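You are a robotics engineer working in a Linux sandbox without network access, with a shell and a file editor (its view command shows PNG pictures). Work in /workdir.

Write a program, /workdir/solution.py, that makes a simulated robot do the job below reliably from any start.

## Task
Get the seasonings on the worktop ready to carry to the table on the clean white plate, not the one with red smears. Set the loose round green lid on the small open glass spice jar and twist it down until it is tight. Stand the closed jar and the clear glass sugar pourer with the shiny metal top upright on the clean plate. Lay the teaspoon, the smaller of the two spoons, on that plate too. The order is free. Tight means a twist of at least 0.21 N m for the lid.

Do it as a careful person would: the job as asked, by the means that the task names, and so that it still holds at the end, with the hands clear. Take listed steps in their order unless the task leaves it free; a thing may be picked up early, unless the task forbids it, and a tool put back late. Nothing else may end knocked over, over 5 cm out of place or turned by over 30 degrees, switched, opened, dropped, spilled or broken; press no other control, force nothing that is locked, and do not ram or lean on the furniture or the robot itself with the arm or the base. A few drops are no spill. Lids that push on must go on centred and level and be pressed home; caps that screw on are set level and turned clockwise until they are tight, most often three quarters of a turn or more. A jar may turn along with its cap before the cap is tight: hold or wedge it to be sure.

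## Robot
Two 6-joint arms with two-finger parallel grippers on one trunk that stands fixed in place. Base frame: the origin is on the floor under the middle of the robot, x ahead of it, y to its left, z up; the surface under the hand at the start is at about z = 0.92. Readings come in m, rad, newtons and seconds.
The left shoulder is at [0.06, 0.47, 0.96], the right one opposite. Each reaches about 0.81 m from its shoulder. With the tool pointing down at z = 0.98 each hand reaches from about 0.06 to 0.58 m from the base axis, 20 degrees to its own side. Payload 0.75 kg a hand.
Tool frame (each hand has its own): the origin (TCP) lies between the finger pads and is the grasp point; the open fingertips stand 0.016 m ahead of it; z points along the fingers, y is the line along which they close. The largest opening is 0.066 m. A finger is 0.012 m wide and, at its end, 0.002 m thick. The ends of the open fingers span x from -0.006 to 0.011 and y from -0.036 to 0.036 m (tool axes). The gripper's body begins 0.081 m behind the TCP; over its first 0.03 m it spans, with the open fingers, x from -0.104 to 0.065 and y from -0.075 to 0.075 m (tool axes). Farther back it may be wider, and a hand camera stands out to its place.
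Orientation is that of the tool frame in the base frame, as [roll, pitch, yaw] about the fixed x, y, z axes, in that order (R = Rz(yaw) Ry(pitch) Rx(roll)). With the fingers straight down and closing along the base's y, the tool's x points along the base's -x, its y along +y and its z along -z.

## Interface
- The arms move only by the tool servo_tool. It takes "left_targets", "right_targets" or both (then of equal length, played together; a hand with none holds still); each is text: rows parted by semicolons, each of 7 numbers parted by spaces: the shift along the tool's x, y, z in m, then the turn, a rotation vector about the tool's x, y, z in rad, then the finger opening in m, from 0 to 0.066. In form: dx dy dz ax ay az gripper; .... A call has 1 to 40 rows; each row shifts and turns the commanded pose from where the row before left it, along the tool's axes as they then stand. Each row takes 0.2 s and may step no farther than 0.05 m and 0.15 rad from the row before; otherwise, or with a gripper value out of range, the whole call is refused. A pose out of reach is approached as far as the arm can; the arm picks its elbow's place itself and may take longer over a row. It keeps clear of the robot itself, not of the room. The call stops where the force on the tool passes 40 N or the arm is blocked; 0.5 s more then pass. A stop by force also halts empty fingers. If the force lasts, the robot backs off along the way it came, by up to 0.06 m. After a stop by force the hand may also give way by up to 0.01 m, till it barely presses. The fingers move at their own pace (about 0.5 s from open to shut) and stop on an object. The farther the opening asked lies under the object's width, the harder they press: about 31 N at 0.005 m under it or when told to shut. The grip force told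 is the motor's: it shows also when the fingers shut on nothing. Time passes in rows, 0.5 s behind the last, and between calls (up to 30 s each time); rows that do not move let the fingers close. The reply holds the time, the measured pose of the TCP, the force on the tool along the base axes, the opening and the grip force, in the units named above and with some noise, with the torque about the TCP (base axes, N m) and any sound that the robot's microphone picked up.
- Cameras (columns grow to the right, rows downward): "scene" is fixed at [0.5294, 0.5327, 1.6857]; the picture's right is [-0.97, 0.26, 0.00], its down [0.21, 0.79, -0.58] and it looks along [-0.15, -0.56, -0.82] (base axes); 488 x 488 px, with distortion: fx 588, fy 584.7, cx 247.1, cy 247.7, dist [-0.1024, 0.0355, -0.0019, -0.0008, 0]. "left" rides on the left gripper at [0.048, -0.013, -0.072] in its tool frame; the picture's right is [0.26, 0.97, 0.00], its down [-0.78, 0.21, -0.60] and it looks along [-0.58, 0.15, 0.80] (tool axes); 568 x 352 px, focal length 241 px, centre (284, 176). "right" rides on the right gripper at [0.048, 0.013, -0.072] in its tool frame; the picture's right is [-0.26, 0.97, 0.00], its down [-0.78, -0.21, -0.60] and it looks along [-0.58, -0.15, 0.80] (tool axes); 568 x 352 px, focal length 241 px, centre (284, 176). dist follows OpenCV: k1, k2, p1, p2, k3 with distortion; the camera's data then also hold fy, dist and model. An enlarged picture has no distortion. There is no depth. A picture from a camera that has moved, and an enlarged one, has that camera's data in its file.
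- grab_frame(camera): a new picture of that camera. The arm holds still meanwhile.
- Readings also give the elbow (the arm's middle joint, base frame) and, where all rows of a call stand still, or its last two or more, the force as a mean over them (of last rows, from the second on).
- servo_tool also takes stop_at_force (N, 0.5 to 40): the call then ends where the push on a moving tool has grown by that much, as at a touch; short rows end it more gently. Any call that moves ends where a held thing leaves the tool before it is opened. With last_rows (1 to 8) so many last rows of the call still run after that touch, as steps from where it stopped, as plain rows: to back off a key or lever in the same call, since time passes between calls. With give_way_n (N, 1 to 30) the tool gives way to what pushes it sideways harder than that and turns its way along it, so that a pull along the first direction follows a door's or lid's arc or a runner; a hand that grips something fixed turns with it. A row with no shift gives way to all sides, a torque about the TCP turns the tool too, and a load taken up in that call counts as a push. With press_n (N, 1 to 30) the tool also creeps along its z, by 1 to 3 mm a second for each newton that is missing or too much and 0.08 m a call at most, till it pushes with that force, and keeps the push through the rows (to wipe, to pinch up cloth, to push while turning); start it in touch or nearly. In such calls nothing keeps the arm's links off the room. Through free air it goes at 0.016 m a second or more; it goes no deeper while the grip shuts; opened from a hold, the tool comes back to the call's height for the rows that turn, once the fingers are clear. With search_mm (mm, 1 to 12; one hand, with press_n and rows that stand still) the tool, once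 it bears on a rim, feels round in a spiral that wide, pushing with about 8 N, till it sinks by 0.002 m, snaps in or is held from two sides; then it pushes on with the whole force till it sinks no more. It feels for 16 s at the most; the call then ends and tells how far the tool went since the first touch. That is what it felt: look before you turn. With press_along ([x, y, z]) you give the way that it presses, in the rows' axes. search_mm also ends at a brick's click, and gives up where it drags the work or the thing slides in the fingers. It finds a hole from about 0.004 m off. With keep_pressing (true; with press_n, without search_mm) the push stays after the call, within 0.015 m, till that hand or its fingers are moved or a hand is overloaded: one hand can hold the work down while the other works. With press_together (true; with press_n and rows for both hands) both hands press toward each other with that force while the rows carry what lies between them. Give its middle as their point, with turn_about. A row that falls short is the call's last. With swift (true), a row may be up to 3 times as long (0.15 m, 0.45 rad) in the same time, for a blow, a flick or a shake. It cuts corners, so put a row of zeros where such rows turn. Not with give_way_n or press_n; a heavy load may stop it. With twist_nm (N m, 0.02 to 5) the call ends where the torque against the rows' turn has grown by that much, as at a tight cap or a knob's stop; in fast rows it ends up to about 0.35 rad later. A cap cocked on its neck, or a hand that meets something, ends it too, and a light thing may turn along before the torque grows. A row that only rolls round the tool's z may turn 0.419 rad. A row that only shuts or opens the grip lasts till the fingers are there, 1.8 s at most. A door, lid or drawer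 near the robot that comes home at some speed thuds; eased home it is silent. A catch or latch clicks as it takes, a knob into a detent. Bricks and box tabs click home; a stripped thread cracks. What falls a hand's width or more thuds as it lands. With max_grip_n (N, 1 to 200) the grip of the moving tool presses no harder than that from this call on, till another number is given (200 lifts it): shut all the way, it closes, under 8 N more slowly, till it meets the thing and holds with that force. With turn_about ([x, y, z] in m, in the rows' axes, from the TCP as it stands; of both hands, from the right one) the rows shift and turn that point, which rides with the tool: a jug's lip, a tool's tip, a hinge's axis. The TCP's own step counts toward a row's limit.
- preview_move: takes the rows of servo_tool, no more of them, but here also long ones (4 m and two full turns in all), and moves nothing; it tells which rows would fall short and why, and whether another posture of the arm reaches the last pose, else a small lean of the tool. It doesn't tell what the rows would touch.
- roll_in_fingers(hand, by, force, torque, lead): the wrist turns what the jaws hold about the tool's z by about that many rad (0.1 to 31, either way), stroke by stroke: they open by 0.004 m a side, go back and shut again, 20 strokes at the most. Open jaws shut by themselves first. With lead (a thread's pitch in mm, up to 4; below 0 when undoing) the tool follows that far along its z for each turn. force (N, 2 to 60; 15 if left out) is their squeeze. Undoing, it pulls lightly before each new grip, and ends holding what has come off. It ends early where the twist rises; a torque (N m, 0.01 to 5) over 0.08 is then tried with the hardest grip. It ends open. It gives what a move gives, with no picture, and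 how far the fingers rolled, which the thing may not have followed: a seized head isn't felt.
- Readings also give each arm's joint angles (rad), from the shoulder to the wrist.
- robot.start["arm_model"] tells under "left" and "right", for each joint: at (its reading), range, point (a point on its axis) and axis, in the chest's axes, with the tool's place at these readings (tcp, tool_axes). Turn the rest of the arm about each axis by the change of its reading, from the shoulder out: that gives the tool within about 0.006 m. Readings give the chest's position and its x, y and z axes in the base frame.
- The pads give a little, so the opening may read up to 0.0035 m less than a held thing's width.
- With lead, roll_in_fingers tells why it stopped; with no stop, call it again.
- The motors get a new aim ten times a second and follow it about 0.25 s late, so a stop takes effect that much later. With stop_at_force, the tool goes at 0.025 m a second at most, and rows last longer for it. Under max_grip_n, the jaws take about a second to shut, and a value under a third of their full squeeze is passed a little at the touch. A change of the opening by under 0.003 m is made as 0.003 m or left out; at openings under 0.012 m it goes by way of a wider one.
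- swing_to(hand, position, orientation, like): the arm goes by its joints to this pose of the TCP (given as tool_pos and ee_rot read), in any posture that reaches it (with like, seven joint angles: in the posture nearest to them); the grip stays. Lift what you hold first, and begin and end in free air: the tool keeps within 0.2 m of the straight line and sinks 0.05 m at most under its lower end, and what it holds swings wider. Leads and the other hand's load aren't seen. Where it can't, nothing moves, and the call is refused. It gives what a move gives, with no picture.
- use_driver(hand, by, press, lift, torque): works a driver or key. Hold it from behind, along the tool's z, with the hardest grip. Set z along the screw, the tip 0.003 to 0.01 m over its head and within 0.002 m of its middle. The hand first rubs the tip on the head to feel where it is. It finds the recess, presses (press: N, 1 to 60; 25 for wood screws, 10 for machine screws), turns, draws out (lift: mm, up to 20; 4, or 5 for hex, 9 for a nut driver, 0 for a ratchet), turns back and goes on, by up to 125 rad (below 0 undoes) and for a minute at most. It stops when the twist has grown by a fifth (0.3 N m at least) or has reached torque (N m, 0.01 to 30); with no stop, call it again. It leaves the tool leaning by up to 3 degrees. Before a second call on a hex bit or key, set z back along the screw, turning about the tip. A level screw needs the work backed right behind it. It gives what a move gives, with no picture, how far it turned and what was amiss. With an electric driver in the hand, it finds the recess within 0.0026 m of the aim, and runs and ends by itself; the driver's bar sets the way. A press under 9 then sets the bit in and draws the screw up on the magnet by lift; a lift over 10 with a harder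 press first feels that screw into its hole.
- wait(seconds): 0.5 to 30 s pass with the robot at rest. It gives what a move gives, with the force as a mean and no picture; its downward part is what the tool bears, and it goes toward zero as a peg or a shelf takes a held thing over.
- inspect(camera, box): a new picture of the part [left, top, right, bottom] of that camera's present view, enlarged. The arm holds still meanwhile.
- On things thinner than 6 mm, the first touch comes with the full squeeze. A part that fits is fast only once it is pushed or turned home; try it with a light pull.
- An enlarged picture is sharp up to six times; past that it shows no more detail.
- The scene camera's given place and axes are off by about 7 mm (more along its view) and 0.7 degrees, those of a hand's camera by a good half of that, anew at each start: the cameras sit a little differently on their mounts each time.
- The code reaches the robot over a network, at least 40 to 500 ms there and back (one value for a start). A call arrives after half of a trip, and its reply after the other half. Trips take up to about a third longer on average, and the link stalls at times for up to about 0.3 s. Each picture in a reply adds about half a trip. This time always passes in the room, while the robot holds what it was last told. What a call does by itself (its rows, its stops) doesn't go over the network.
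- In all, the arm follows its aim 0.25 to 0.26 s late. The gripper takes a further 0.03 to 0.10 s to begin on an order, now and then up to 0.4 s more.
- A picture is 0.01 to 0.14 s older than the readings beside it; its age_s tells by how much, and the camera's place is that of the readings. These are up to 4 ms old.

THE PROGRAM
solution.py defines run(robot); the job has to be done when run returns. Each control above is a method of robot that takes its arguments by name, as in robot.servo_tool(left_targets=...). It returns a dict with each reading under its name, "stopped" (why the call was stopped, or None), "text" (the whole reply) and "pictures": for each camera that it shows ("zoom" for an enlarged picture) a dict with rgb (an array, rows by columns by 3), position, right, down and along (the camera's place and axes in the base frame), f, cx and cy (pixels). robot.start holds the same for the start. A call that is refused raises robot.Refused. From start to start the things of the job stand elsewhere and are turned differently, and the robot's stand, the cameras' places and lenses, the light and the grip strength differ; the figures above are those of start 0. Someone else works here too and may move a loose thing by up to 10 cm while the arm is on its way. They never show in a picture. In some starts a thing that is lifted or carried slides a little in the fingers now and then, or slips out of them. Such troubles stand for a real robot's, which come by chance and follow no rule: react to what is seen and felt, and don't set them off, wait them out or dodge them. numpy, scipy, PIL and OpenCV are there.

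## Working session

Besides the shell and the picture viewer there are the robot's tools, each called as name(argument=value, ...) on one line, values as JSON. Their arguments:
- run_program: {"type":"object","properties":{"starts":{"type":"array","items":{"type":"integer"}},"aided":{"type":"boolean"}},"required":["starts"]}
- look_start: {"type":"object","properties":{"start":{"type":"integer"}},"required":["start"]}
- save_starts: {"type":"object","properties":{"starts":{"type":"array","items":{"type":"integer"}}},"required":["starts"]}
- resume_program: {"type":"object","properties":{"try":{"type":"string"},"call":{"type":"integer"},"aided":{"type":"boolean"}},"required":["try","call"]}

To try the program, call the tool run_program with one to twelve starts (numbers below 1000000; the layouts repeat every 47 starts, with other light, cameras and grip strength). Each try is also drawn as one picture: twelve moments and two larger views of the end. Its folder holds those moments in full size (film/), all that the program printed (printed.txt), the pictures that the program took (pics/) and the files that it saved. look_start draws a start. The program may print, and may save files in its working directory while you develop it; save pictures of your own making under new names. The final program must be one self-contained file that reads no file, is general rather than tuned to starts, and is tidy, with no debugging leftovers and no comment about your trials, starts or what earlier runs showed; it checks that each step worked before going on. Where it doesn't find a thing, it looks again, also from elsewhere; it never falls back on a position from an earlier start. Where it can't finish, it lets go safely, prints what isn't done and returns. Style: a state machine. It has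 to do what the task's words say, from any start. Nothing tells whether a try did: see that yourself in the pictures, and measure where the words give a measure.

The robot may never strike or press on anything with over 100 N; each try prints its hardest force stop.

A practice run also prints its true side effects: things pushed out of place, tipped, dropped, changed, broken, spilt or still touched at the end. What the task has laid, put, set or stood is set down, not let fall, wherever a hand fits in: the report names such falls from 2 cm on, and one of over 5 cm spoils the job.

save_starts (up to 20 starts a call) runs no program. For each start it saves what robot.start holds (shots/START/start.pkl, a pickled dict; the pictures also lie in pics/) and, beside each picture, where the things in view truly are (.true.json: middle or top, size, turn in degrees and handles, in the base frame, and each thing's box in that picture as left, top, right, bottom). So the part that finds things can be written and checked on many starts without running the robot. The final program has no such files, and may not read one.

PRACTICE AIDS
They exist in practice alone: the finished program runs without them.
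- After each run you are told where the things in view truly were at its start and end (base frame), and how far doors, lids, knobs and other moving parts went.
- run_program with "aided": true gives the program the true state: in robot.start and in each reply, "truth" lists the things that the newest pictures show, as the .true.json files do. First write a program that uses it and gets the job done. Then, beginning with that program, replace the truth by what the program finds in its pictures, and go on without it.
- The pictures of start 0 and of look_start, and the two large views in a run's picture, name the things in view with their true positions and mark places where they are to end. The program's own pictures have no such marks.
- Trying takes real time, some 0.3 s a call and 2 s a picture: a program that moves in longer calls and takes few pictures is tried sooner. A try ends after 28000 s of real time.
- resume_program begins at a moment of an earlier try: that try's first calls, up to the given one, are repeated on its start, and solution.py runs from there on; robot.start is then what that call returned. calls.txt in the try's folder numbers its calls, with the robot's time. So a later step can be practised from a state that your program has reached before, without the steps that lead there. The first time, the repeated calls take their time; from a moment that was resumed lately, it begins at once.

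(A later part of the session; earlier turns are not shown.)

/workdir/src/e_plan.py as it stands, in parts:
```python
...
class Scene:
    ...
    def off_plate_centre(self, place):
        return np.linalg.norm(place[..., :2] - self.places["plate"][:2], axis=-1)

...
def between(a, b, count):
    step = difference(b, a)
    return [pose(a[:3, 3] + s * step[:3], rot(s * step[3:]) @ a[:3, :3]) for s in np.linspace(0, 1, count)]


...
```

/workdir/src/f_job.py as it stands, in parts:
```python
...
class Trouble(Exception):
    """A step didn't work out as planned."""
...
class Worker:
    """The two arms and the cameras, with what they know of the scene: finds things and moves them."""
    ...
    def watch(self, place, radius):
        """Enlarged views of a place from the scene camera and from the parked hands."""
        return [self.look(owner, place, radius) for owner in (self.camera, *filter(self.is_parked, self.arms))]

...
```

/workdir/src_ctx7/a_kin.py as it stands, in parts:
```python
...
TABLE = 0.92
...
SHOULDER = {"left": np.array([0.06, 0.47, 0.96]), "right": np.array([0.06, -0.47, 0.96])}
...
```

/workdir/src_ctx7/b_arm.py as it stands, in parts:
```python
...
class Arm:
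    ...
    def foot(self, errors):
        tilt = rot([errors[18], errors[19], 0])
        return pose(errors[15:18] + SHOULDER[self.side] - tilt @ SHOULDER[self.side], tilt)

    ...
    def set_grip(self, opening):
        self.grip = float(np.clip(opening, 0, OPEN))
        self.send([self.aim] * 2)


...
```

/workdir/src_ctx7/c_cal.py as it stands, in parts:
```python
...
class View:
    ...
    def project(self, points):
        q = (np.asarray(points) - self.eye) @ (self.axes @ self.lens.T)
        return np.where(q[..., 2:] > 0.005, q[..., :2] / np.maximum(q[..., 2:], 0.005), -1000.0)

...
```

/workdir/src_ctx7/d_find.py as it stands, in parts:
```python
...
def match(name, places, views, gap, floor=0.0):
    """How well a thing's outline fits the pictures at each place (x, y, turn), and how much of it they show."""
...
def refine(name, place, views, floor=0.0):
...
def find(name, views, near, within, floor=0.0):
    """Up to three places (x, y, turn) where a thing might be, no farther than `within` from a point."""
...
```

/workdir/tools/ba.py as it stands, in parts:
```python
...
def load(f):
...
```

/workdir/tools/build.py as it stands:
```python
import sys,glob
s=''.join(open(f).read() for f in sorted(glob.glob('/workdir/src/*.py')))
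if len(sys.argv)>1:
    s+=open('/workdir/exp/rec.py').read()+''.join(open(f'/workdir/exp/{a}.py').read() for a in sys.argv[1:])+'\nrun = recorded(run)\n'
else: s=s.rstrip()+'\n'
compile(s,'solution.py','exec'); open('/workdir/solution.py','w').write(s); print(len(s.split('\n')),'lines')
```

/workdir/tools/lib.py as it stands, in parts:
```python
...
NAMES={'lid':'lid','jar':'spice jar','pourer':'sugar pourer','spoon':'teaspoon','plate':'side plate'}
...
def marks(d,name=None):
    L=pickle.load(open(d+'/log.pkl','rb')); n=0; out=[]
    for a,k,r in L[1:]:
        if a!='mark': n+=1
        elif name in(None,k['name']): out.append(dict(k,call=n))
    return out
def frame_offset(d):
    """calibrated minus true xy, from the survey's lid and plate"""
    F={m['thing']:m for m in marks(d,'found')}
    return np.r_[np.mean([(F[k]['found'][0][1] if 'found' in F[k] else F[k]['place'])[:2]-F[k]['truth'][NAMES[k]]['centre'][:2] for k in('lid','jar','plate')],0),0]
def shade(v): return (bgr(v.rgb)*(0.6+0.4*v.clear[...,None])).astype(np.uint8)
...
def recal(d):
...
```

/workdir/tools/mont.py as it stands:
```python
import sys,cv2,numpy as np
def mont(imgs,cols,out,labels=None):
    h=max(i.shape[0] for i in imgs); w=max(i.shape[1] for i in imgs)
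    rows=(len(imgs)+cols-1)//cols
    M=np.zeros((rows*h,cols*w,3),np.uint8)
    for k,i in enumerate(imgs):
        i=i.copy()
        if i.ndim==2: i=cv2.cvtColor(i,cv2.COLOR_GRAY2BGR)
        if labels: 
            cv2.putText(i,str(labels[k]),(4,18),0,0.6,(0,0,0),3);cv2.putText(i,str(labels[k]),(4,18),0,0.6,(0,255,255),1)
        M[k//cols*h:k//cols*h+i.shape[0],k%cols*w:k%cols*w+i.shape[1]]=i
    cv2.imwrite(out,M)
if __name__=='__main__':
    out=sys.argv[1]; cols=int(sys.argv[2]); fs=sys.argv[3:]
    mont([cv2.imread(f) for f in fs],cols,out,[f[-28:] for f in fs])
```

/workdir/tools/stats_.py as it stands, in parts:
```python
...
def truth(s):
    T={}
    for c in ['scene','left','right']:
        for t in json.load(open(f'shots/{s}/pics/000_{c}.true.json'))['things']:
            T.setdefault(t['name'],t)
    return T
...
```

run_program(starts=[35,36,38,39,7,12], aided=true)

```text
start 35: the program ran to its end; ended at 519 s after 293 calls; force stops 0; side effects: none; picture: runs/027_start35/film.png
truly, at the start (base frame, m): teaspoon middle [0.306, -0.053, 0.927], turned 97.0 degrees; side plate middle [0.375, 0.298, 0.93], turned 167.0 degrees; spice jar middle [0.487, -0.042, 0.97], turned -81.0 degrees; sugar pourer middle [0.432, 0.06, 0.987], turned -102.0 degrees; lid middle [0.43, -0.15, 0.929], turned -90.0 degrees; dishwasher tablet middle [0.547, -0.142, 0.931], turned -86.0 degrees; coffee tin lid middle [0.605, -0.045, 0.988], turned -90.0 degrees; dishwasher tablet middle [0.546, -0.183, 0.931], turned -96.0 degrees; tablet dish middle [0.565, -0.18, 0.934], turned -90.0 degrees; ground coffee tin middle [0.605, -0.045, 0.955], turned -90.0 degrees; tumbler middle [0.555, 0.395, 0.966], turned -90.0 degrees; dishwasher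 tablet middle [0.585, -0.16, 0.931], turned -82.0 degrees; mug middle [0.598, 0.275, 0.967], turned 155.0 degrees; dishwasher tablet middle [0.582, -0.212, 0.931], turned -102.0 degrees; kettle switch middle [0.693, -0.043, 0.958], turned to 0.0 degrees (shut 0.0, open 14.0); spoon middle [0.35, 0.65, 0.929], turned -90.0 degrees
truly, at the end (base frame, m): teaspoon middle [0.332, 0.29, 0.937], turned 102.0 degrees; side plate middle [0.375, 0.298, 0.93], turned 167.0 degrees; spice jar middle [0.379, 0.333, 0.976], turned -39.0 degrees; sugar pourer middle [0.385, 0.264, 0.994], turned -86.0 degrees; lid middle [0.379, 0.333, 1.021], turned 36.0 degrees
truly, parts that move: kettle switch turns from 0 (shut) to 14 (open) degrees: 0 at the start, 0 to 0 on the way, 0 at the end; top drawer slides from 0 (shut) to 585 (open) mm: 0 at the start, 0 to 0 on the way, 0 at the end; kettle lid turns from 0 (shut) to 82 (open) degrees: -0 at the start, -0 to -0 on the way, -0 at the end; kitchen scale tare button slides from 0 (shut) to 2 (open) mm: -0 at the start, -0 to -0 on the way, -0 at the end; left hot plate heat dial turns from 210 (shut) to 0 (open) degrees: 210 at the start, 210 to 210 on the way, 210 at the end; right hot plate heat dial turns from 210 (shut) to 0 (open) degrees: 210 at the start, 210 to 210 on the way, 210 at the end; store cupboard drawer slides from 0 (shut) to 585 (open) mm: 0 at the start, 0 to 0 on the way, 0 at the end; second drawer slides from 0 (shut) to 585 (open) mm: 0 at the start, 0 to 0 on the way, 0 at the end

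start 36: the program ran to its end; ended at 414 s after 278 calls; force stops 0; side effects: none; picture: runs/027_start36/film.png
truly, at the start (base frame, m): teaspoon middle [0.289, -0.15, 0.927], turned -69.0 degrees; side plate middle [0.34, 0.223, 0.93], turned -11.0 degrees; spice jar middle [0.453, -0.12, 0.97], turned 164.0 degrees; sugar pourer middle [0.476, -0.022, 0.987], turned -46.0 degrees; lid middle [0.43, -0.25, 0.929], turned -90.0 degrees; coffee tin lid middle [0.605, -0.145, 0.988], turned -90.0 degrees; dishwasher tablet middle [0.547, -0.242, 0.931], turned -86.0 degrees; ground coffee tin middle [0.605, -0.145, 0.955], turned -90.0 degrees; mug middle [0.598, 0.175, 0.967], turned 155.0 degrees; tumbler middle [0.555, 0.295, 0.966], turned -90.0 degrees; dishwasher tablet middle [0.546, -0.283, 0.931], turned -96.0 degrees; tablet dish middle [0.565, -0.28, 0.934], turned -90.0 degrees; dishwasher tablet middle [0.585, -0.26, 0.931], turned -82.0 degrees; dishwasher tablet middle [0.582, -0.312, 0.931], turned -102.0 degrees
truly, at the end (base frame, m): teaspoon middle [0.299, 0.243, 0.938], turned 67.0 degrees; side plate middle [0.34, 0.223, 0.93], turned -11.0 degrees; spice jar middle [0.361, 0.255, 0.976], turned -171.0 degrees; sugar pourer middle [0.333, 0.193, 0.994], turned -25.0 degrees; lid middle [0.361, 0.255, 1.021], turned -18.0 degrees; spoon middle [0.35, 0.55, 0.929], turned -90.0 degrees
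truly, parts that move: kitchen scale tare button slides from 0 (shut) to 2 (open) mm: -0 at the start, -0 to -0 on the way, -0 at the end; kettle switch turns from 0 (shut) to 14 (open) degrees: 0 at the start, 0 to 0 on the way, 0 at the end; kettle lid turns from 0 (shut) to 82 (open) degrees: -0 at the start, -0 to -0 on the way, -0 at the end; top drawer slides from 0 (shut) to 585 (open) mm: 0 at the start, 0 to 0 on the way, 0 at the end; left hot plate heat dial turns from 210 (shut) to 0 (open) degrees: 210 at the start, 210 to 210 on the way, 210 at the end

start 38: the program ran to its end; ended at 450 s after 286 calls; force stops 0; side effects: none; picture: runs/027_start38/film.png
truly, at the start (base frame, m): teaspoon middle [0.304, 0.028, 0.927], turned -57.0 degrees; side plate middle [0.383, 0.23, 0.93], turned -76.0 degrees; spice jar middle [0.475, -0.131, 0.97], turned -58.0 degrees; sugar pourer middle [0.503, -0.014, 0.987], turned 85.0 degrees; lid middle [0.43, -0.2, 0.929], turned -90.0 degrees; tumbler middle [0.555, 0.345, 0.966], turned -90.0 degrees; mug middle [0.598, 0.225, 0.967], turned 155.0 degrees; coffee tin lid middle [0.605, -0.095, 0.988], turned -90.0 degrees; dishwasher tablet middle [0.547, -0.192, 0.931], turned -86.0 degrees; dishwasher tablet middle [0.546, -0.233, 0.931], turned -96.0 degrees; ground coffee tin middle [0.605, -0.095, 0.955], turned -90.0 degrees; tablet dish middle [0.565, -0.23, 0.934], turned -90.0 degrees; dishwasher tablet middle [0.585, -0.21, 0.931], turned -82.0 degrees; dishwasher tablet middle [0.582, -0.262, 0.931], turned -102.0 degrees; kitchen scale tare button middle [0.699, 0.13, 0.939], slid to -0.0 (shut 0.0, open 0.002); espresso cup middle [0.605, 0.44, 0.948], turned -140.0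 degrees
truly, at the end (base frame, m): teaspoon middle [0.337, 0.218, 0.938], turned 101.0 degrees; side plate middle [0.383, 0.23, 0.93], turned -76.0 degrees; spice jar middle [0.385, 0.267, 0.976], turned -17.0 degrees; sugar pourer middle [0.39, 0.201, 0.994], turned 103.0 degrees; lid middle [0.385, 0.267, 1.021], turned -31.0 degrees
truly, parts that move: kitchen scale tare button slides from 0 (shut) to 2 (open) mm: -0 at the start, -0 to -0 on the way, -0 at the end; kettle switch turns from 0 (shut) to 14 (open) degrees: 0 at the start, 0 to 0 on the way, 0 at the end; top drawer slides from 0 (shut) to 585 (open) mm: 0 at the start, 0 to 0 on the way, 0 at the end; kettle lid turns from 0 (shut) to 82 (open) degrees: -0 at the start, -0 to -0 on the way, -0 at the end; left hot plate heat dial turns from 210 (shut) to 0 (open) degrees: 210 at the start, 210 to 210 on the way, 210 at the end; right hot plate heat dial turns from 210 (shut) to 0 (open) degrees: 210 at the start, 210 to 210 on the way, 210 at the end; second drawer slides from 0 (shut) to 585 (open) mm: 0 at the start, 0 to 0 on the way, 0 at the end; store cupboard drawer slides from 0 (shut) to 585 (open) mm: 0 at the start, 0 to 0 on the way, 0 at the end

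start 39: the program ran to its end; ended at 466 s after 269 calls; force stops 0; side effects: none; picture: runs/027_start39/film.png
truly, at the start (base frame, m): teaspoon middle [0.372, -0.147, 0.927], turned -69.0 degrees; side plate middle [0.361, 0.106, 0.93], turned -1.0 degrees; spice jar middle [0.498, -0.207, 0.97], turned 133.0 degrees; sugar pourer middle [0.618, -0.065, 0.987], turned -16.0 degrees; spoon middle [0.35, 0.45, 0.929], turned -90.0 degrees; lid middle [0.43, -0.35, 0.929], turned -90.0 degrees; mug middle [0.565, 0.385, 0.967], turned -55.0 degrees; worn scouring pad middle [0.572, 0.515, 0.926]; dishwasher tablet middle [0.547, -0.342, 0.931], turned -86.0 degrees; coffee tin lid middle [0.605, -0.245, 0.988], turned -90.0 degrees; dishwasher tablet middle [0.546, -0.383, 0.931], turned -96.0 degrees; ground coffee tin middle [0.605, -0.245, 0.955], turned -90.0 degrees; tablet dish middle [0.565, -0.38, 0.934], turned -90.0 degrees; dishwasher tablet middle [0.585, -0.36, 0.931], turned -82.0 degrees; espresso cup middle [0.605, 0.29, 0.948], turned -140.0 degrees; dishwasher tablet middle [0.582, -0.412, 0.931], turned -102.0 degrees
truly, at the end (base frame, m): teaspoon middle [0.32, 0.108, 0.937], turned 90.0 degrees; side plate middle [0.361, 0.106, 0.93], turned -1.0 degrees; spice jar middle [0.371, 0.144, 0.976], turned 168.0 degrees; sugar pourer middle [0.368, 0.074, 0.994], turned 8.0 degrees; lid middle [0.371, 0.144, 1.021], turned -10.0 degrees; spoon middle [0.35, 0.45, 0.929], turned -90.0 degrees
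truly, parts that move: kitchen scale tare button slides from 0 (shut) to 2 (open) mm: -0 at the start, -0 to -0 on the way, -0 at the end; kettle lid turns from 0 (shut) to 82 (open) degrees: -0 at the start, -0 to -0 on the way, -0 at the end; left hot plate heat dial turns from 210 (shut) to 0 (open) degrees: 210 at the start, 210 to 210 on the way, 210 at the end; kettle switch turns from 0 (shut) to 14 (open) degrees: 0 at the start, 0 to 0 on the way, 0 at the end; top drawer slides from 0 (shut) to 585 (open) mm: 0 at the start, 0 to 0 on the way, 0 at the end; second drawer slides from 0 (shut) to 585 (open) mm: 0 at the start, 0 to 0 on the way, 0 at the end

start 7: the program ran to its end; ended at 550 s after 319 calls; force stops 0; side effects: none; picture: runs/027_start7/film.png
truly, at the start (base frame, m): teaspoon middle [0.489, -0.018, 0.927], turned -172.0 degrees; side plate middle [0.446, 0.161, 0.93], turned -179.0 degrees; spice jar middle [0.456, -0.128, 0.97], turned 23.0 degrees; sugar pourer middle [0.573, -0.119, 0.987], turned 7.0 degrees; lid middle [0.53, -0.25, 0.929], turned -90.0 degrees
truly, at the end (base frame, m): teaspoon middle [0.406, 0.151, 0.937], turned 98.0 degrees; side plate middle [0.446, 0.161, 0.93], turned -179.0 degrees; spice jar middle [0.461, 0.192, 0.976], turned 41.0 degrees; sugar pourer middle [0.454, 0.133, 0.994], turned 30.0 degrees; lid middle [0.461, 0.192, 1.021], turned -33.0 degrees
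truly, parts that move: kitchen scale tare button slides from 0 (shut) to 2 (open) mm: -0 at the start, -0 to -0 on the way, -0 at the end; kettle switch turns from 0 (shut) to 14 (open) degrees: 0 at the start, 0 to 0 on the way, 0 at the end; top drawer slides from 0 (shut) to 585 (open) mm: 0 at the start, 0 to 0 on the way, 0 at the end; left hot plate heat dial turns from 210 (shut) to 0 (open) degrees: 210 at the start, 210 to 210 on the way, 210 at the end; kettle lid turns from 0 (shut) to 82 (open) degrees: -0 at the start, -0 to -0 on the way, -0 at the end; second drawer slides from 0 (shut) to 585 (open) mm: 0 at the start, 0 to 0 on the way, 0 at the end; store cupboard drawer slides from 0 (shut) to 585 (open) mm: 0 at the start, 0 to 0 on the way, 0 at the end
In stand_jar: the jar has slid in the fingers.

start 12: the program ran to its end; ended at 425 s after 279 calls; force stops 0; side effects: none; picture: runs/027_start12/film.png
truly, at the start (base frame, m): teaspoon middle [0.478, -0.087, 0.927], turned -82.0 degrees; side plate middle [0.46, 0.15, 0.93], turned -90.0 degrees; spice jar middle [0.549, -0.175, 0.97], turned -66.0 degrees; sugar pourer middle [0.569, -0.034, 0.987], turned -31.0 degrees; lid middle [0.48, -0.25, 0.929], turned -90.0 degrees; dishwasher tablet middle [0.597, -0.242, 0.931], turned -86.0 degrees; coffee tin lid middle [0.655, -0.145, 0.988], turned -90.0 degrees; dishwasher tablet middle [0.596, -0.283, 0.931], turned -96.0 degrees; mug middle [0.648, 0.175, 0.967], turned 155.0 degrees; tumbler middle [0.605, 0.295, 0.966], turned -90.0 degrees; ground coffee tin middle [0.655, -0.145, 0.955], turned -90.0 degrees; tablet dish middle [0.615, -0.28, 0.934], turned -90.0 degrees; dishwasher tablet middle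 [0.635, -0.26, 0.931], turned -82.0 degrees
truly, at the end (base frame, m): teaspoon middle [0.413, 0.144, 0.938], turned -88.0 degrees; side plate middle [0.46, 0.15, 0.93], turned -90.0 degrees; spice jar middle [0.452, 0.187, 0.976], turned -9.0 degrees; sugar pourer middle [0.475, 0.122, 0.994], turned -15.0 degrees; lid middle [0.452, 0.187, 1.021], turned 45.0 degrees
truly, parts that move: kitchen scale tare button slides from 0 (shut) to 2 (open) mm: -0 at the start, -0 to -0 on the way, -0 at the end; kettle switch turns from 0 (shut) to 14 (open) degrees: 0 at the start, 0 to 0 on the way, 0 at the end; kettle lid turns from 0 (shut) to 82 (open) degrees: -0 at the start, -0 to -0 on the way, -0 at the end; top drawer slides from 0 (shut) to 585 (open) mm: 0 at the start, 0 to 0 on the way, 0 at the end; left hot plate heat dial turns from 210 (shut) to 0 (open) degrees: 210 at the start, 210 to 210 on the way, 210 at the end; second drawer slides from 0 (shut) to 585 (open) mm: 0 at the start, 0 to 0 on the way, 0 at the end
```

```bash
cd /workdir && python3 tools/sum.py runs/027_* && python3 - <<'EOF'
exec(open('/workdir/tools/lib.py').read())
for d in sorted(glob.glob('runs/027_*')):
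    M=marks(d)
    print(d[5:],[(m['call'],int(m['slide']*1e3),round(m['best'],2),round(m['none'],2)) for m in M if m['name']=='slide'],[(round(np.arccos(-m['grasp'][2,2]),2)) for m in M if m['name']=='plan' and m['arm'] and m['thing']=='pourer'])
EOF
python3 tools/tr.py runs/027_start7 200 290 | cut -c1-170 | grep -v "again \(plate\|spoon\|pourer\)"
```

```text
027_start12 spo:l9 jar:r2 f112 sank11 refused@132 f91 T1.7:11 f87 T3.5:10 f85 T4.8:44 jar:l2 pou:r2 | tilts [22, 0, 0, 0] lid-jar 45
027_start35 spo:l1 jar:r2 f109 sank10 refused@130 f88 T1.6:10 f86 T3.1:9 f86 T4.7:40 f85 T5.0:62 jar:l2 pou:l4 | tilts [17, 0, 0, 0] lid-jar 45
027_start36 spo:l3 jar:r1 f112 sank2 refused@131 f90 T1.7:12 f88 T3.5:13 f87 T4.7:44 jar:l3 pou:r2 | tilts [4, 0, 0, 0] lid-jar 45
027_start38 spo:l1 jar:r1 f110 sank2 refused@129 f90 T1.6:10 f85 T3.3:10 f87 T5.0:45 f87 T5.0:46 jar:l2 pou:r3 | tilts [3, 0, 0, 0] lid-jar 45
027_start39 spo:r2 jar:r1 down+3@93 f108 sank11 refused@127 f85 T1.7:7 f87 T3.5:9 f87 T4.7:47 jar:r3 down+5@225 pou:r2 | tilts [31, 0, 0, 0] lid-jar 45
027_start7 spo:l9 MOVED spo@54(-57,44) spo:l2 jar:r2 f108 sank0 f86 T1.7:11 f85 T3.5:13 f85 T5.1:49 jar:l3 RECOVER@228 jar:l3 pou:r4 | tilts [18, 0, 0, 0] lid-jar 45
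027_start12 [(89, 0, np.float64(0.65), np.float64(0.65)), (219, 0, np.float64(0.51), np.float64(0.51)), (223, 0, np.float64(0.38), np.float64(0.38)), (227, 0, np.float64(0.43), np.float64(0.43))] [np.float64(1.4)]
027_start35 [(89, 0, np.float64(0.52), np.float64(0.52)), (234, 0, np.float64(0.53), np.float64(0.53)), (238, 0, np.float64(0.47), np.float64(0.47)), (242, 0, np.float64(0.38), np.float64(0.38))] [np.float64(1.25)]
027_start36 [(91, 2, np.float64(0.44), np.float64(0.44)), (219, 0, np.float64(0.55), np.float64(0.55)), (223, 0, np.float64(0.45), np.float64(0.45)), (227, 0, np.float64(0.48), np.float64(0.48))] [np.float64(1.4)]
027_start38 [(88, 0, np.float64(0.54), np.float64(0.54)), (228, 0, np.float64(0.53), np.float64(0.53)), (232, 0, np.float64(0.43), np.float64(0.43)), (236, 0, np.float64(0.51), np.float64(0.51))] [np.float64(1.4)]
027_start39 [(88, 2, np.float64(0.51), np.float64(0.51)), (212, 6, np.float64(0.45), np.float64(0.43)), (216, 8, np.float64(0.43), np.float64(0.41)), (220, 6, np.float64(0.42), np.float64(0.39))] [np.float64(1.4)]
027_start7 [(99, 0, np.float64(0.56), np.float64(0.56)), (228, 28, np.float64(0.59), np.float64(0.03)), (264, 2, np.float64(0.55), np.float64(0.55)), (268, 0, np.float64(0.49), np.float64(0.49)), (272, 8, np.float64(0.47), np.float64(0.26))] [np.float64(1.4)]
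203 371s stroke lid torques=[10, 9, 8, 10, 7, 6, 23, 32, 31, 32, 40, 29, 42, 45, 49] turned=5.133
209 388s state look_again
214 397s again jar score=0.813 shift=[-3.8  3.7  0. ] err=[-1.2 -0.7] z50 tilt 0
214 397s state stand_jar
214 397s plan jar cost=2.706 left goal=[455. 196. -35.] p0.90
     rv: spo 0.26/0.6
223 413s at grasp jar miss=[-0.7 -0.3  0.8 -0.4 -0.   0.2] err=[-1.2 -0.7]
224 415s shut jar width=41.9 miss=[ 0.2  0.   1.1 -0.2 -0.   0.3]
228 420s slide jar slide=0.028 best=0.588 none=0.026
228 420s trouble 
228 420s state recover
231 430s down jar width=37.8 miss=[-0.7  0.3 -0.2 -0.2 -0.3  0.2]
233 434s placed jar goal=[ 395. -120.  -60.] z50 tilt 0
237 444s state look_again
243 444s again jar score=0.819 shift=[-1.8 -6.4  0. ] err=[-1.  -0.1] z50 tilt 0
249 444s state stand_jar
249 444s plan jar cost=2.744 left goal=[455. 196. -35.] p0.90
259 465s at grasp jar miss=[ 0.4 -0.4  0.9  0.1 -0.2  0. ] err=[-1.  -0.1]
260 467s shut jar width=41.0 miss=[ 1.1 -0.4  1.2  0.2 -0.5  0. ]
264 472s slide jar slide=0.002 best=0.547 none=0.547
268 475s slide jar slide=0.0 best=0.485 none=0.485
272 481s slide jar slide=0.008 best=0.467 none=0.257
272 481s carried jar width=41.0 miss=[-0.7 -0.  -9.7 -0.2 -0.2 -0.1]
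277 487s down jar width=41.0 miss=[-1.   0.1  0.1 -0.7 -0.6  0.2]
279 491s placed jar goal=[455. 196. -35.] z56 tilt 0
279 491s state look_again
284 498s again jar score=0.662 shift=[ 4.5 -5.6  0. ] err=[-1.2 -1.5] z56 tilt 0
284 498s state stand_pourer
284 498s plan pourer cost=4.372 right goal=[453. 129.  57.] p1.40
```

```bash
cd /workdir && cat > /tmp/t.py <<'EOF'
exec(open('/workdir/tools/lib.py').read())
ims=[];lab=[]
for d in sorted(glob.glob('runs/02[0247]_start*')):
    M=marks(d); c=[m for m in M if m['name']=='surveyed'][0]['call']; F={m['thing']:m for m in M if m['name']=='found'}
    off=F['lid']['place'][:2]-[.43,-.25]
    if off[1]>-.04: continue
    arms,V,ok=recal(d)
    o=[]
    for name,near in(('plate',[.745,.48]),('spoon',[.35,.55])):
        near=np.r_[near+off,0]; C=find(name,V,near,.15); S=[(match(name,refine(name,p,V)[None],V,.004),refine(name,p,V)) for p in C]
        o.append('%s own %.2f other %s'%(name,F[name]['score'],[(round(s[0][0],2),round(s[1][0],1),p[:2].round(2).tolist()) for s,p in S][:1]))
    print(d[5:],off.round(2),' | '.join(o),flush=True)
    if len(ims)<6:
        P=np.r_[np.array([.745,.48])+off,.93]; W=[v for v in V if (abs(v.project(P)-[284,176])<[250,150]).all() and not v.enlarged]
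        for v in W[:1]+W[-1:]: ims.append(shade(v)); lab.append(d[5:])
mont(ims[:6],3,'/tmp/a.png',lab)
EOF
timeout 560 python3 /tmp/t.py 2>&1 | sed 's/np.float64//g'
```

```text
020_start11 [ 0.05 -0.05] plate own 0.84 other [] | spoon own 0.91 other [((0.44), (1.3), [0.4, 0.48])]
022_start28 [ 0.  -0.1] plate own 0.81 other [((0.22), (0.9), [0.75, 0.43])] | spoon own 0.84 other [((0.51), (0.8), [0.35, 0.43])]
027_start39 [ 0.  -0.1] plate own 0.85 other [((0.03), (0.8), [0.79, 0.49])] | spoon own 0.86 other [((0.46), (1.3), [0.35, 0.44])]
```

View /tmp/a.png

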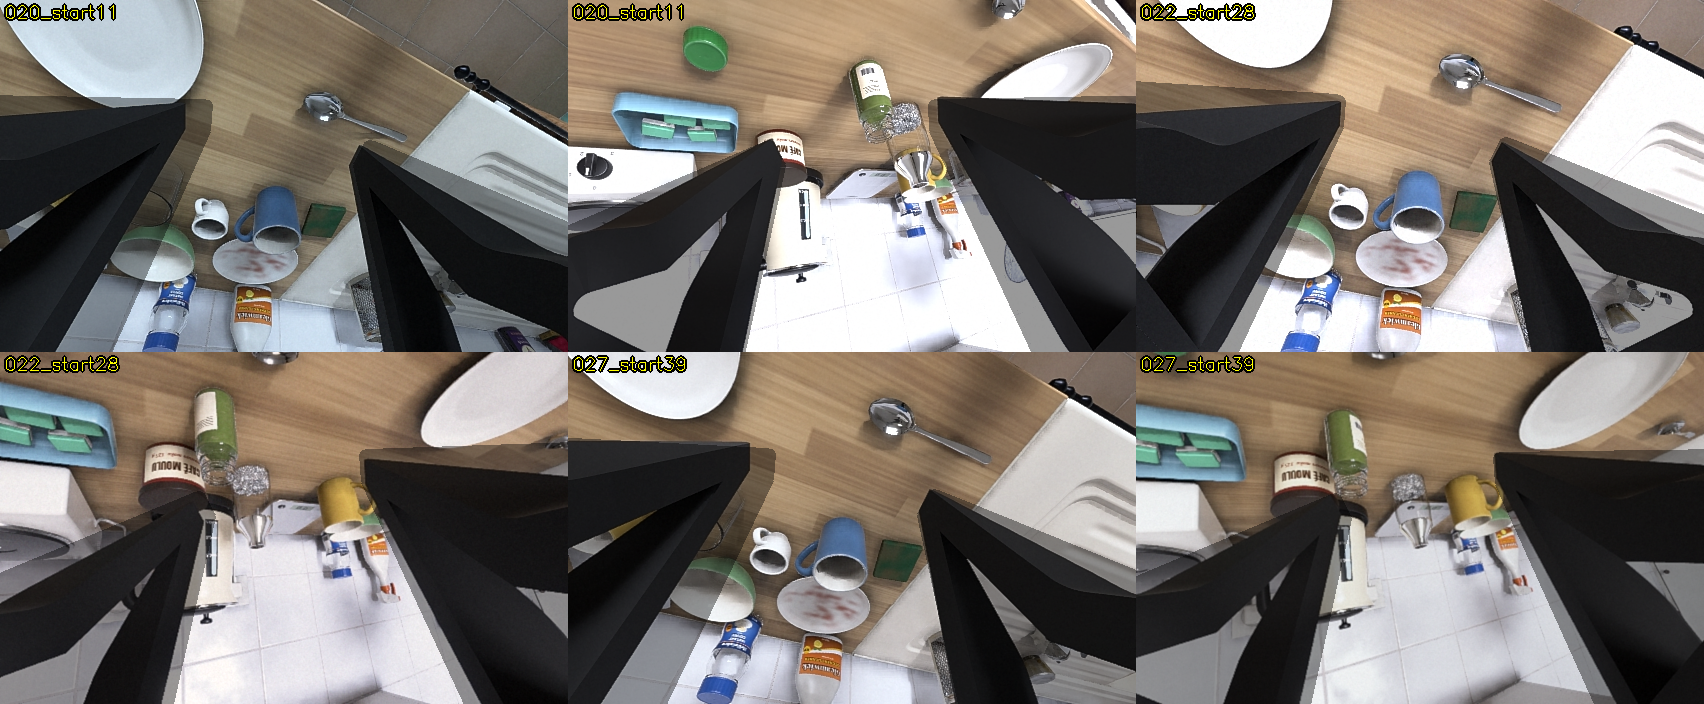

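```bash
cd /workdir && cat > /tmp/t.py <<'EOF'
exec(open('/workdir/tools/lib.py').read())
R=collections.defaultdict(list)
for d in sorted(glob.glob('runs/02[01247]_start*')):
    M=marks(d); off=frame_offset(d); last=None
    for m in M:
        if m['name']=='state' and m['state']!='choose': last=m['state']
        if m['name'] in('found','again'):
            t=m['truth'].get(NAMES[m['thing']])
            if not t: continue
            onp=m['thing']!='plate' and 'plate' in m['places'] and np.linalg.norm(m['places']['plate'][:2]-m['place'][:2])<.09
            e=np.linalg.norm(m['place'][:2]-off[:2]-t['centre'][:2])*1e3
            R[m['name'],m['thing'],bool(onp),last=='check'].append((round(m['score'],2),round(e),d[5:],m['call']))
for k in sorted(R):
    r=R[k]; print(k,len(r),'low',[(float(a),b,c[:3]+c[9:],n) for a,b,c,n in sorted(r)[:3]],'far',[(float(a),b,c[:3]+c[9:],n) for a,b,c,n in sorted(r,key=lambda x:-x[1])[:2]])
EOF
python3 /tmp/t.py
```

```text
('again', 'jar', False, False) 67 low [(0.49, 2, '02434', 131), (0.53, 1, '0206', 95), (0.56, 1, '0209', 98)] far [(0.71, 3, '02116', 256), (0.67, 3, '02228', 208)]
('again', 'jar', True, False) 39 low [(0.6, 0, '02736', 240), (0.6, 2, '02116', 282), (0.62, 1, '02437', 340)] far [(0.65, 2, '02011', 231), (0.7, 2, '02019', 247)]
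('again', 'jar', True, True) 29 low [(0.59, 2, '02116', 313), (0.63, 1, '02437', 374), (0.63, 1, '02736', 271)] far [(0.63, 2, '02019', 276), (0.59, 2, '02116', 313)]
('again', 'lid', False, False) 5 low [(0.82, 2, '02434', 78), (0.9, 2, '0243', 116), (0.92, 2, '02116', 98)] far [(0.92, 2, '02116', 98), (0.9, 2, '0243', 116)]
('again', 'plate', False, False) 17 low [(0.21, 12, '02437', 264), (0.67, 1, '02224', 264), (0.69, 1, '02437', 306)] far [(0.21, 12, '02437', 264), (0.89, 1, '0206', 92)]
('again', 'plate', False, True) 29 low [(0.44, 2, '02437', 371), (0.5, 1, '02120', 255), (0.5, 1, '02712', 269)] far [(0.44, 2, '02437', 371), (0.58, 2, '0248', 253)]
('again', 'pourer', False, False) 17 low [(0.63, 1, '0243', 113), (0.63, 2, '02434', 75), (0.68, 1, '02434', 278)] far [(0.77, 4, '02118', 263), (0.85, 2, '02224', 270)]
('again', 'pourer', True, False) 29 low [(0.37, 5, '02114', 248), (0.38, 4, '02116', 307), (0.42, 5, '02115', 247)] far [(0.57, 6, '0206', 322), (0.45, 5, '0201', 250)]
('again', 'pourer', True, True) 29 low [(0.37, 5, '02114', 257), (0.41, 4, '02116', 316), (0.45, 4, '02010', 300)] far [(0.46, 6, '02117', 283), (0.56, 6, '02120', 261)]
('again', 'spoon', False, False) 18 low [(0.66, 3, '02434', 81), (0.69, 1, '0277', 59), (0.7, 0, '0243', 119)] far [(0.66, 3, '02434', 81), (0.88, 2, '0206', 71)]
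('again', 'spoon', True, False) 41 low [(0.44, 2, '0248', 72), (0.53, 2, '02118', 84), (0.54, 1, '02118', 266)] far [(0.65, 11, '02227', 72), (0.6, 4, '02120', 72)]
('again', 'spoon', True, True) 30 low [(0.25, 20, '02437', 380), (0.42, 5, '0248', 262), (0.51, 3, '02118', 302)] far [(0.25, 20, '02437', 380), (0.67, 8, '02120', 264)]
('found', 'jar', False, False) 30 low [(0.42, 0, '02019', 46), (0.42, 0, '02116', 46), (0.44, 1, '0206', 46)] far [(0.48, 1, '0201', 46), (0.44, 1, '0206', 46)]
('found', 'lid', False, False) 30 low [(0.83, 1, '02120', 46), (0.86, 0, '02738', 46), (0.88, 1, '02736', 46)] far [(0.9, 1, '0206', 46), (0.93, 1, '02115', 46)]
('found', 'plate', False, False) 30 low [(0.78, 0, '02712', 46), (0.79, 0, '0243', 46), (0.81, 1, '02228', 46)] far [(0.89, 1, '0209', 46), (0.85, 1, '02116', 46)]
('found', 'pourer', False, False) 30 low [(0.57, 0, '0201', 46), (0.59, 0, '02019', 46), (0.62, 1, '02115', 46)] far [(0.74, 2, '02228', 46), (0.65, 2, '02229', 46)]
('found', 'spoon', False, False) 30 low [(0.65, 1, '0243', 46), (0.66, 1, '02120', 46), (0.7, 1, '02019', 46)] far [(0.83, 2, '02229', 46), (0.92, 2, '02735', 46)]
```

```bash
cd /workdir && cat > /tmp/t.py <<'EOF'
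exec(open('/workdir/tools/lib.py').read())
N=collections.Counter()
for d in sorted(glob.glob('runs/0[12]*_start*')):
    if int(d[5:8])<12 or not os.path.exists(d+'/log.pkl'): continue
    L=pickle.load(open(d+'/log.pkl','rb')); thing=None; n=0; t0=0; last=None
    for a,k,r in L[1:]:
        if a=='mark':
            if k['name']=='shut': thing=k['thing']; N[thing]+=1; t0=last['clock']; p0={h:np.array(last[h+'_tool_pos']) for h in SHOULDER}
            continue
        n+=1
        if 'clock' in r and 'left_tool_pos' in r: last=r
        if 'left the tool' in str(r.get('stopped')):
            h='left' if 'left_targets' in k else 'right'
            print(d[5:],n,thing,h,'after %.1fs'%(r['clock']-t0),'moved',((r[h+'_tool_pos']-p0[h])*1e3).round(0),'w',r[h+'_gripper_width'])
print(N)
EOF
python3 /tmp/t.py; python3 -c "import pyflakes; print('pyflakes ok')"; python3 -c "import pycodestyle" 
```

```text
015_start4 57 spoon right after 4.5s moved [-45.  31.  27.] w 0.0
021_start18 250 pourer left after 2.4s moved [-3.  1. 27.] w 0.0
022_start24 257 pourer left after 4.1s moved [-62.  26.  33.] w 0.0
024_start3 96 spoon left after 5.1s moved [  6. 135.  35.] w 0.0
025_start34 23 pourer right after 3.8s moved [-73.  35.  24.] w 0.0
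Counter({'jar': 168, 'spoon': 72, 'lid': 56, 'pourer': 52})Traceback (most recent call last):
  File "<string>", line 1, in <module>
    import pyflakes; print('pyflakes ok')
    ^^^^^^^^^^^^^^^
ModuleNotFoundError: No module named 'pyflakes'
Traceback (most recent call last):
  File "<string>", line 1, in <module>
    import pycodestyle
ModuleNotFoundError: No module named 'pycodestyle'
```

```bash
cd /workdir && cat > exp/faults.py <<'EOF'
_go = Worker.go
def _faulty_go(self, arm, targets, pace):
    if not hasattr(self, 'faults'):
        rng = np.random.default_rng(int(abs(self.robot.start['left_tool_pos'][0] + self.robot.start['right_tool_pos'][1]) * 1e5))
        self.faults = dict(lid=[rng.uniform(.3, 1), rng.uniform(1, 1.9)], spoon=[rng.uniform(.05, .13)], pourer=[rng.uniform(.045, .09)])
    h = self.held
    if h and pace >= .012 and self.faults.get(h.name):
        f, cut = self.faults[h.name][0], None
        if h.name == 'lid' and len(targets) == 3:
            k = int(f); cut = list(targets[:k + 1]) + [between(targets[k], targets[k + 1], 101)[int(100 * (f - k))]]
        elif h.name != 'lid':
            d = self.scene.off_plate_centre((np.array(targets) @ np.linalg.inv(h.grasp))[:, :3, 3])
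            if d.min() < f < d[0]: cut = targets[:int(np.argmax(d < f)) + 1]
        if cut is not None:
            self.faults[h.name].pop(0); _go(self, arm, cut, pace); foot = (arm.tool @ np.linalg.inv(h.grasp))[:3, 3]
            arm.set_grip(arm.width + .01); arm.set_grip(0); self.watch(foot, .15)
            t = self.robot.truth[{'lid': 'lid', 'spoon': 'teaspoon', 'pourer': 'sugar pourer'}[h.name]]
            raise Trouble('drop %s z%.0f d%.0f -> tilt %s z%.0f off%.0f' % (h.name, 1e3 * (foot[2] - TABLE), 1e3 * self.scene.off_plate_centre(foot), t['tilt'], 1e3 * (t['centre'][2] - TABLE), 1e3 * np.linalg.norm(foot[:2] - t['centre'][:2])))
    _go(self, arm, targets, pace)
Worker.go = _faulty_go
EOF
python3 tools/build.py dev faults
```

```text
1738 lines
```

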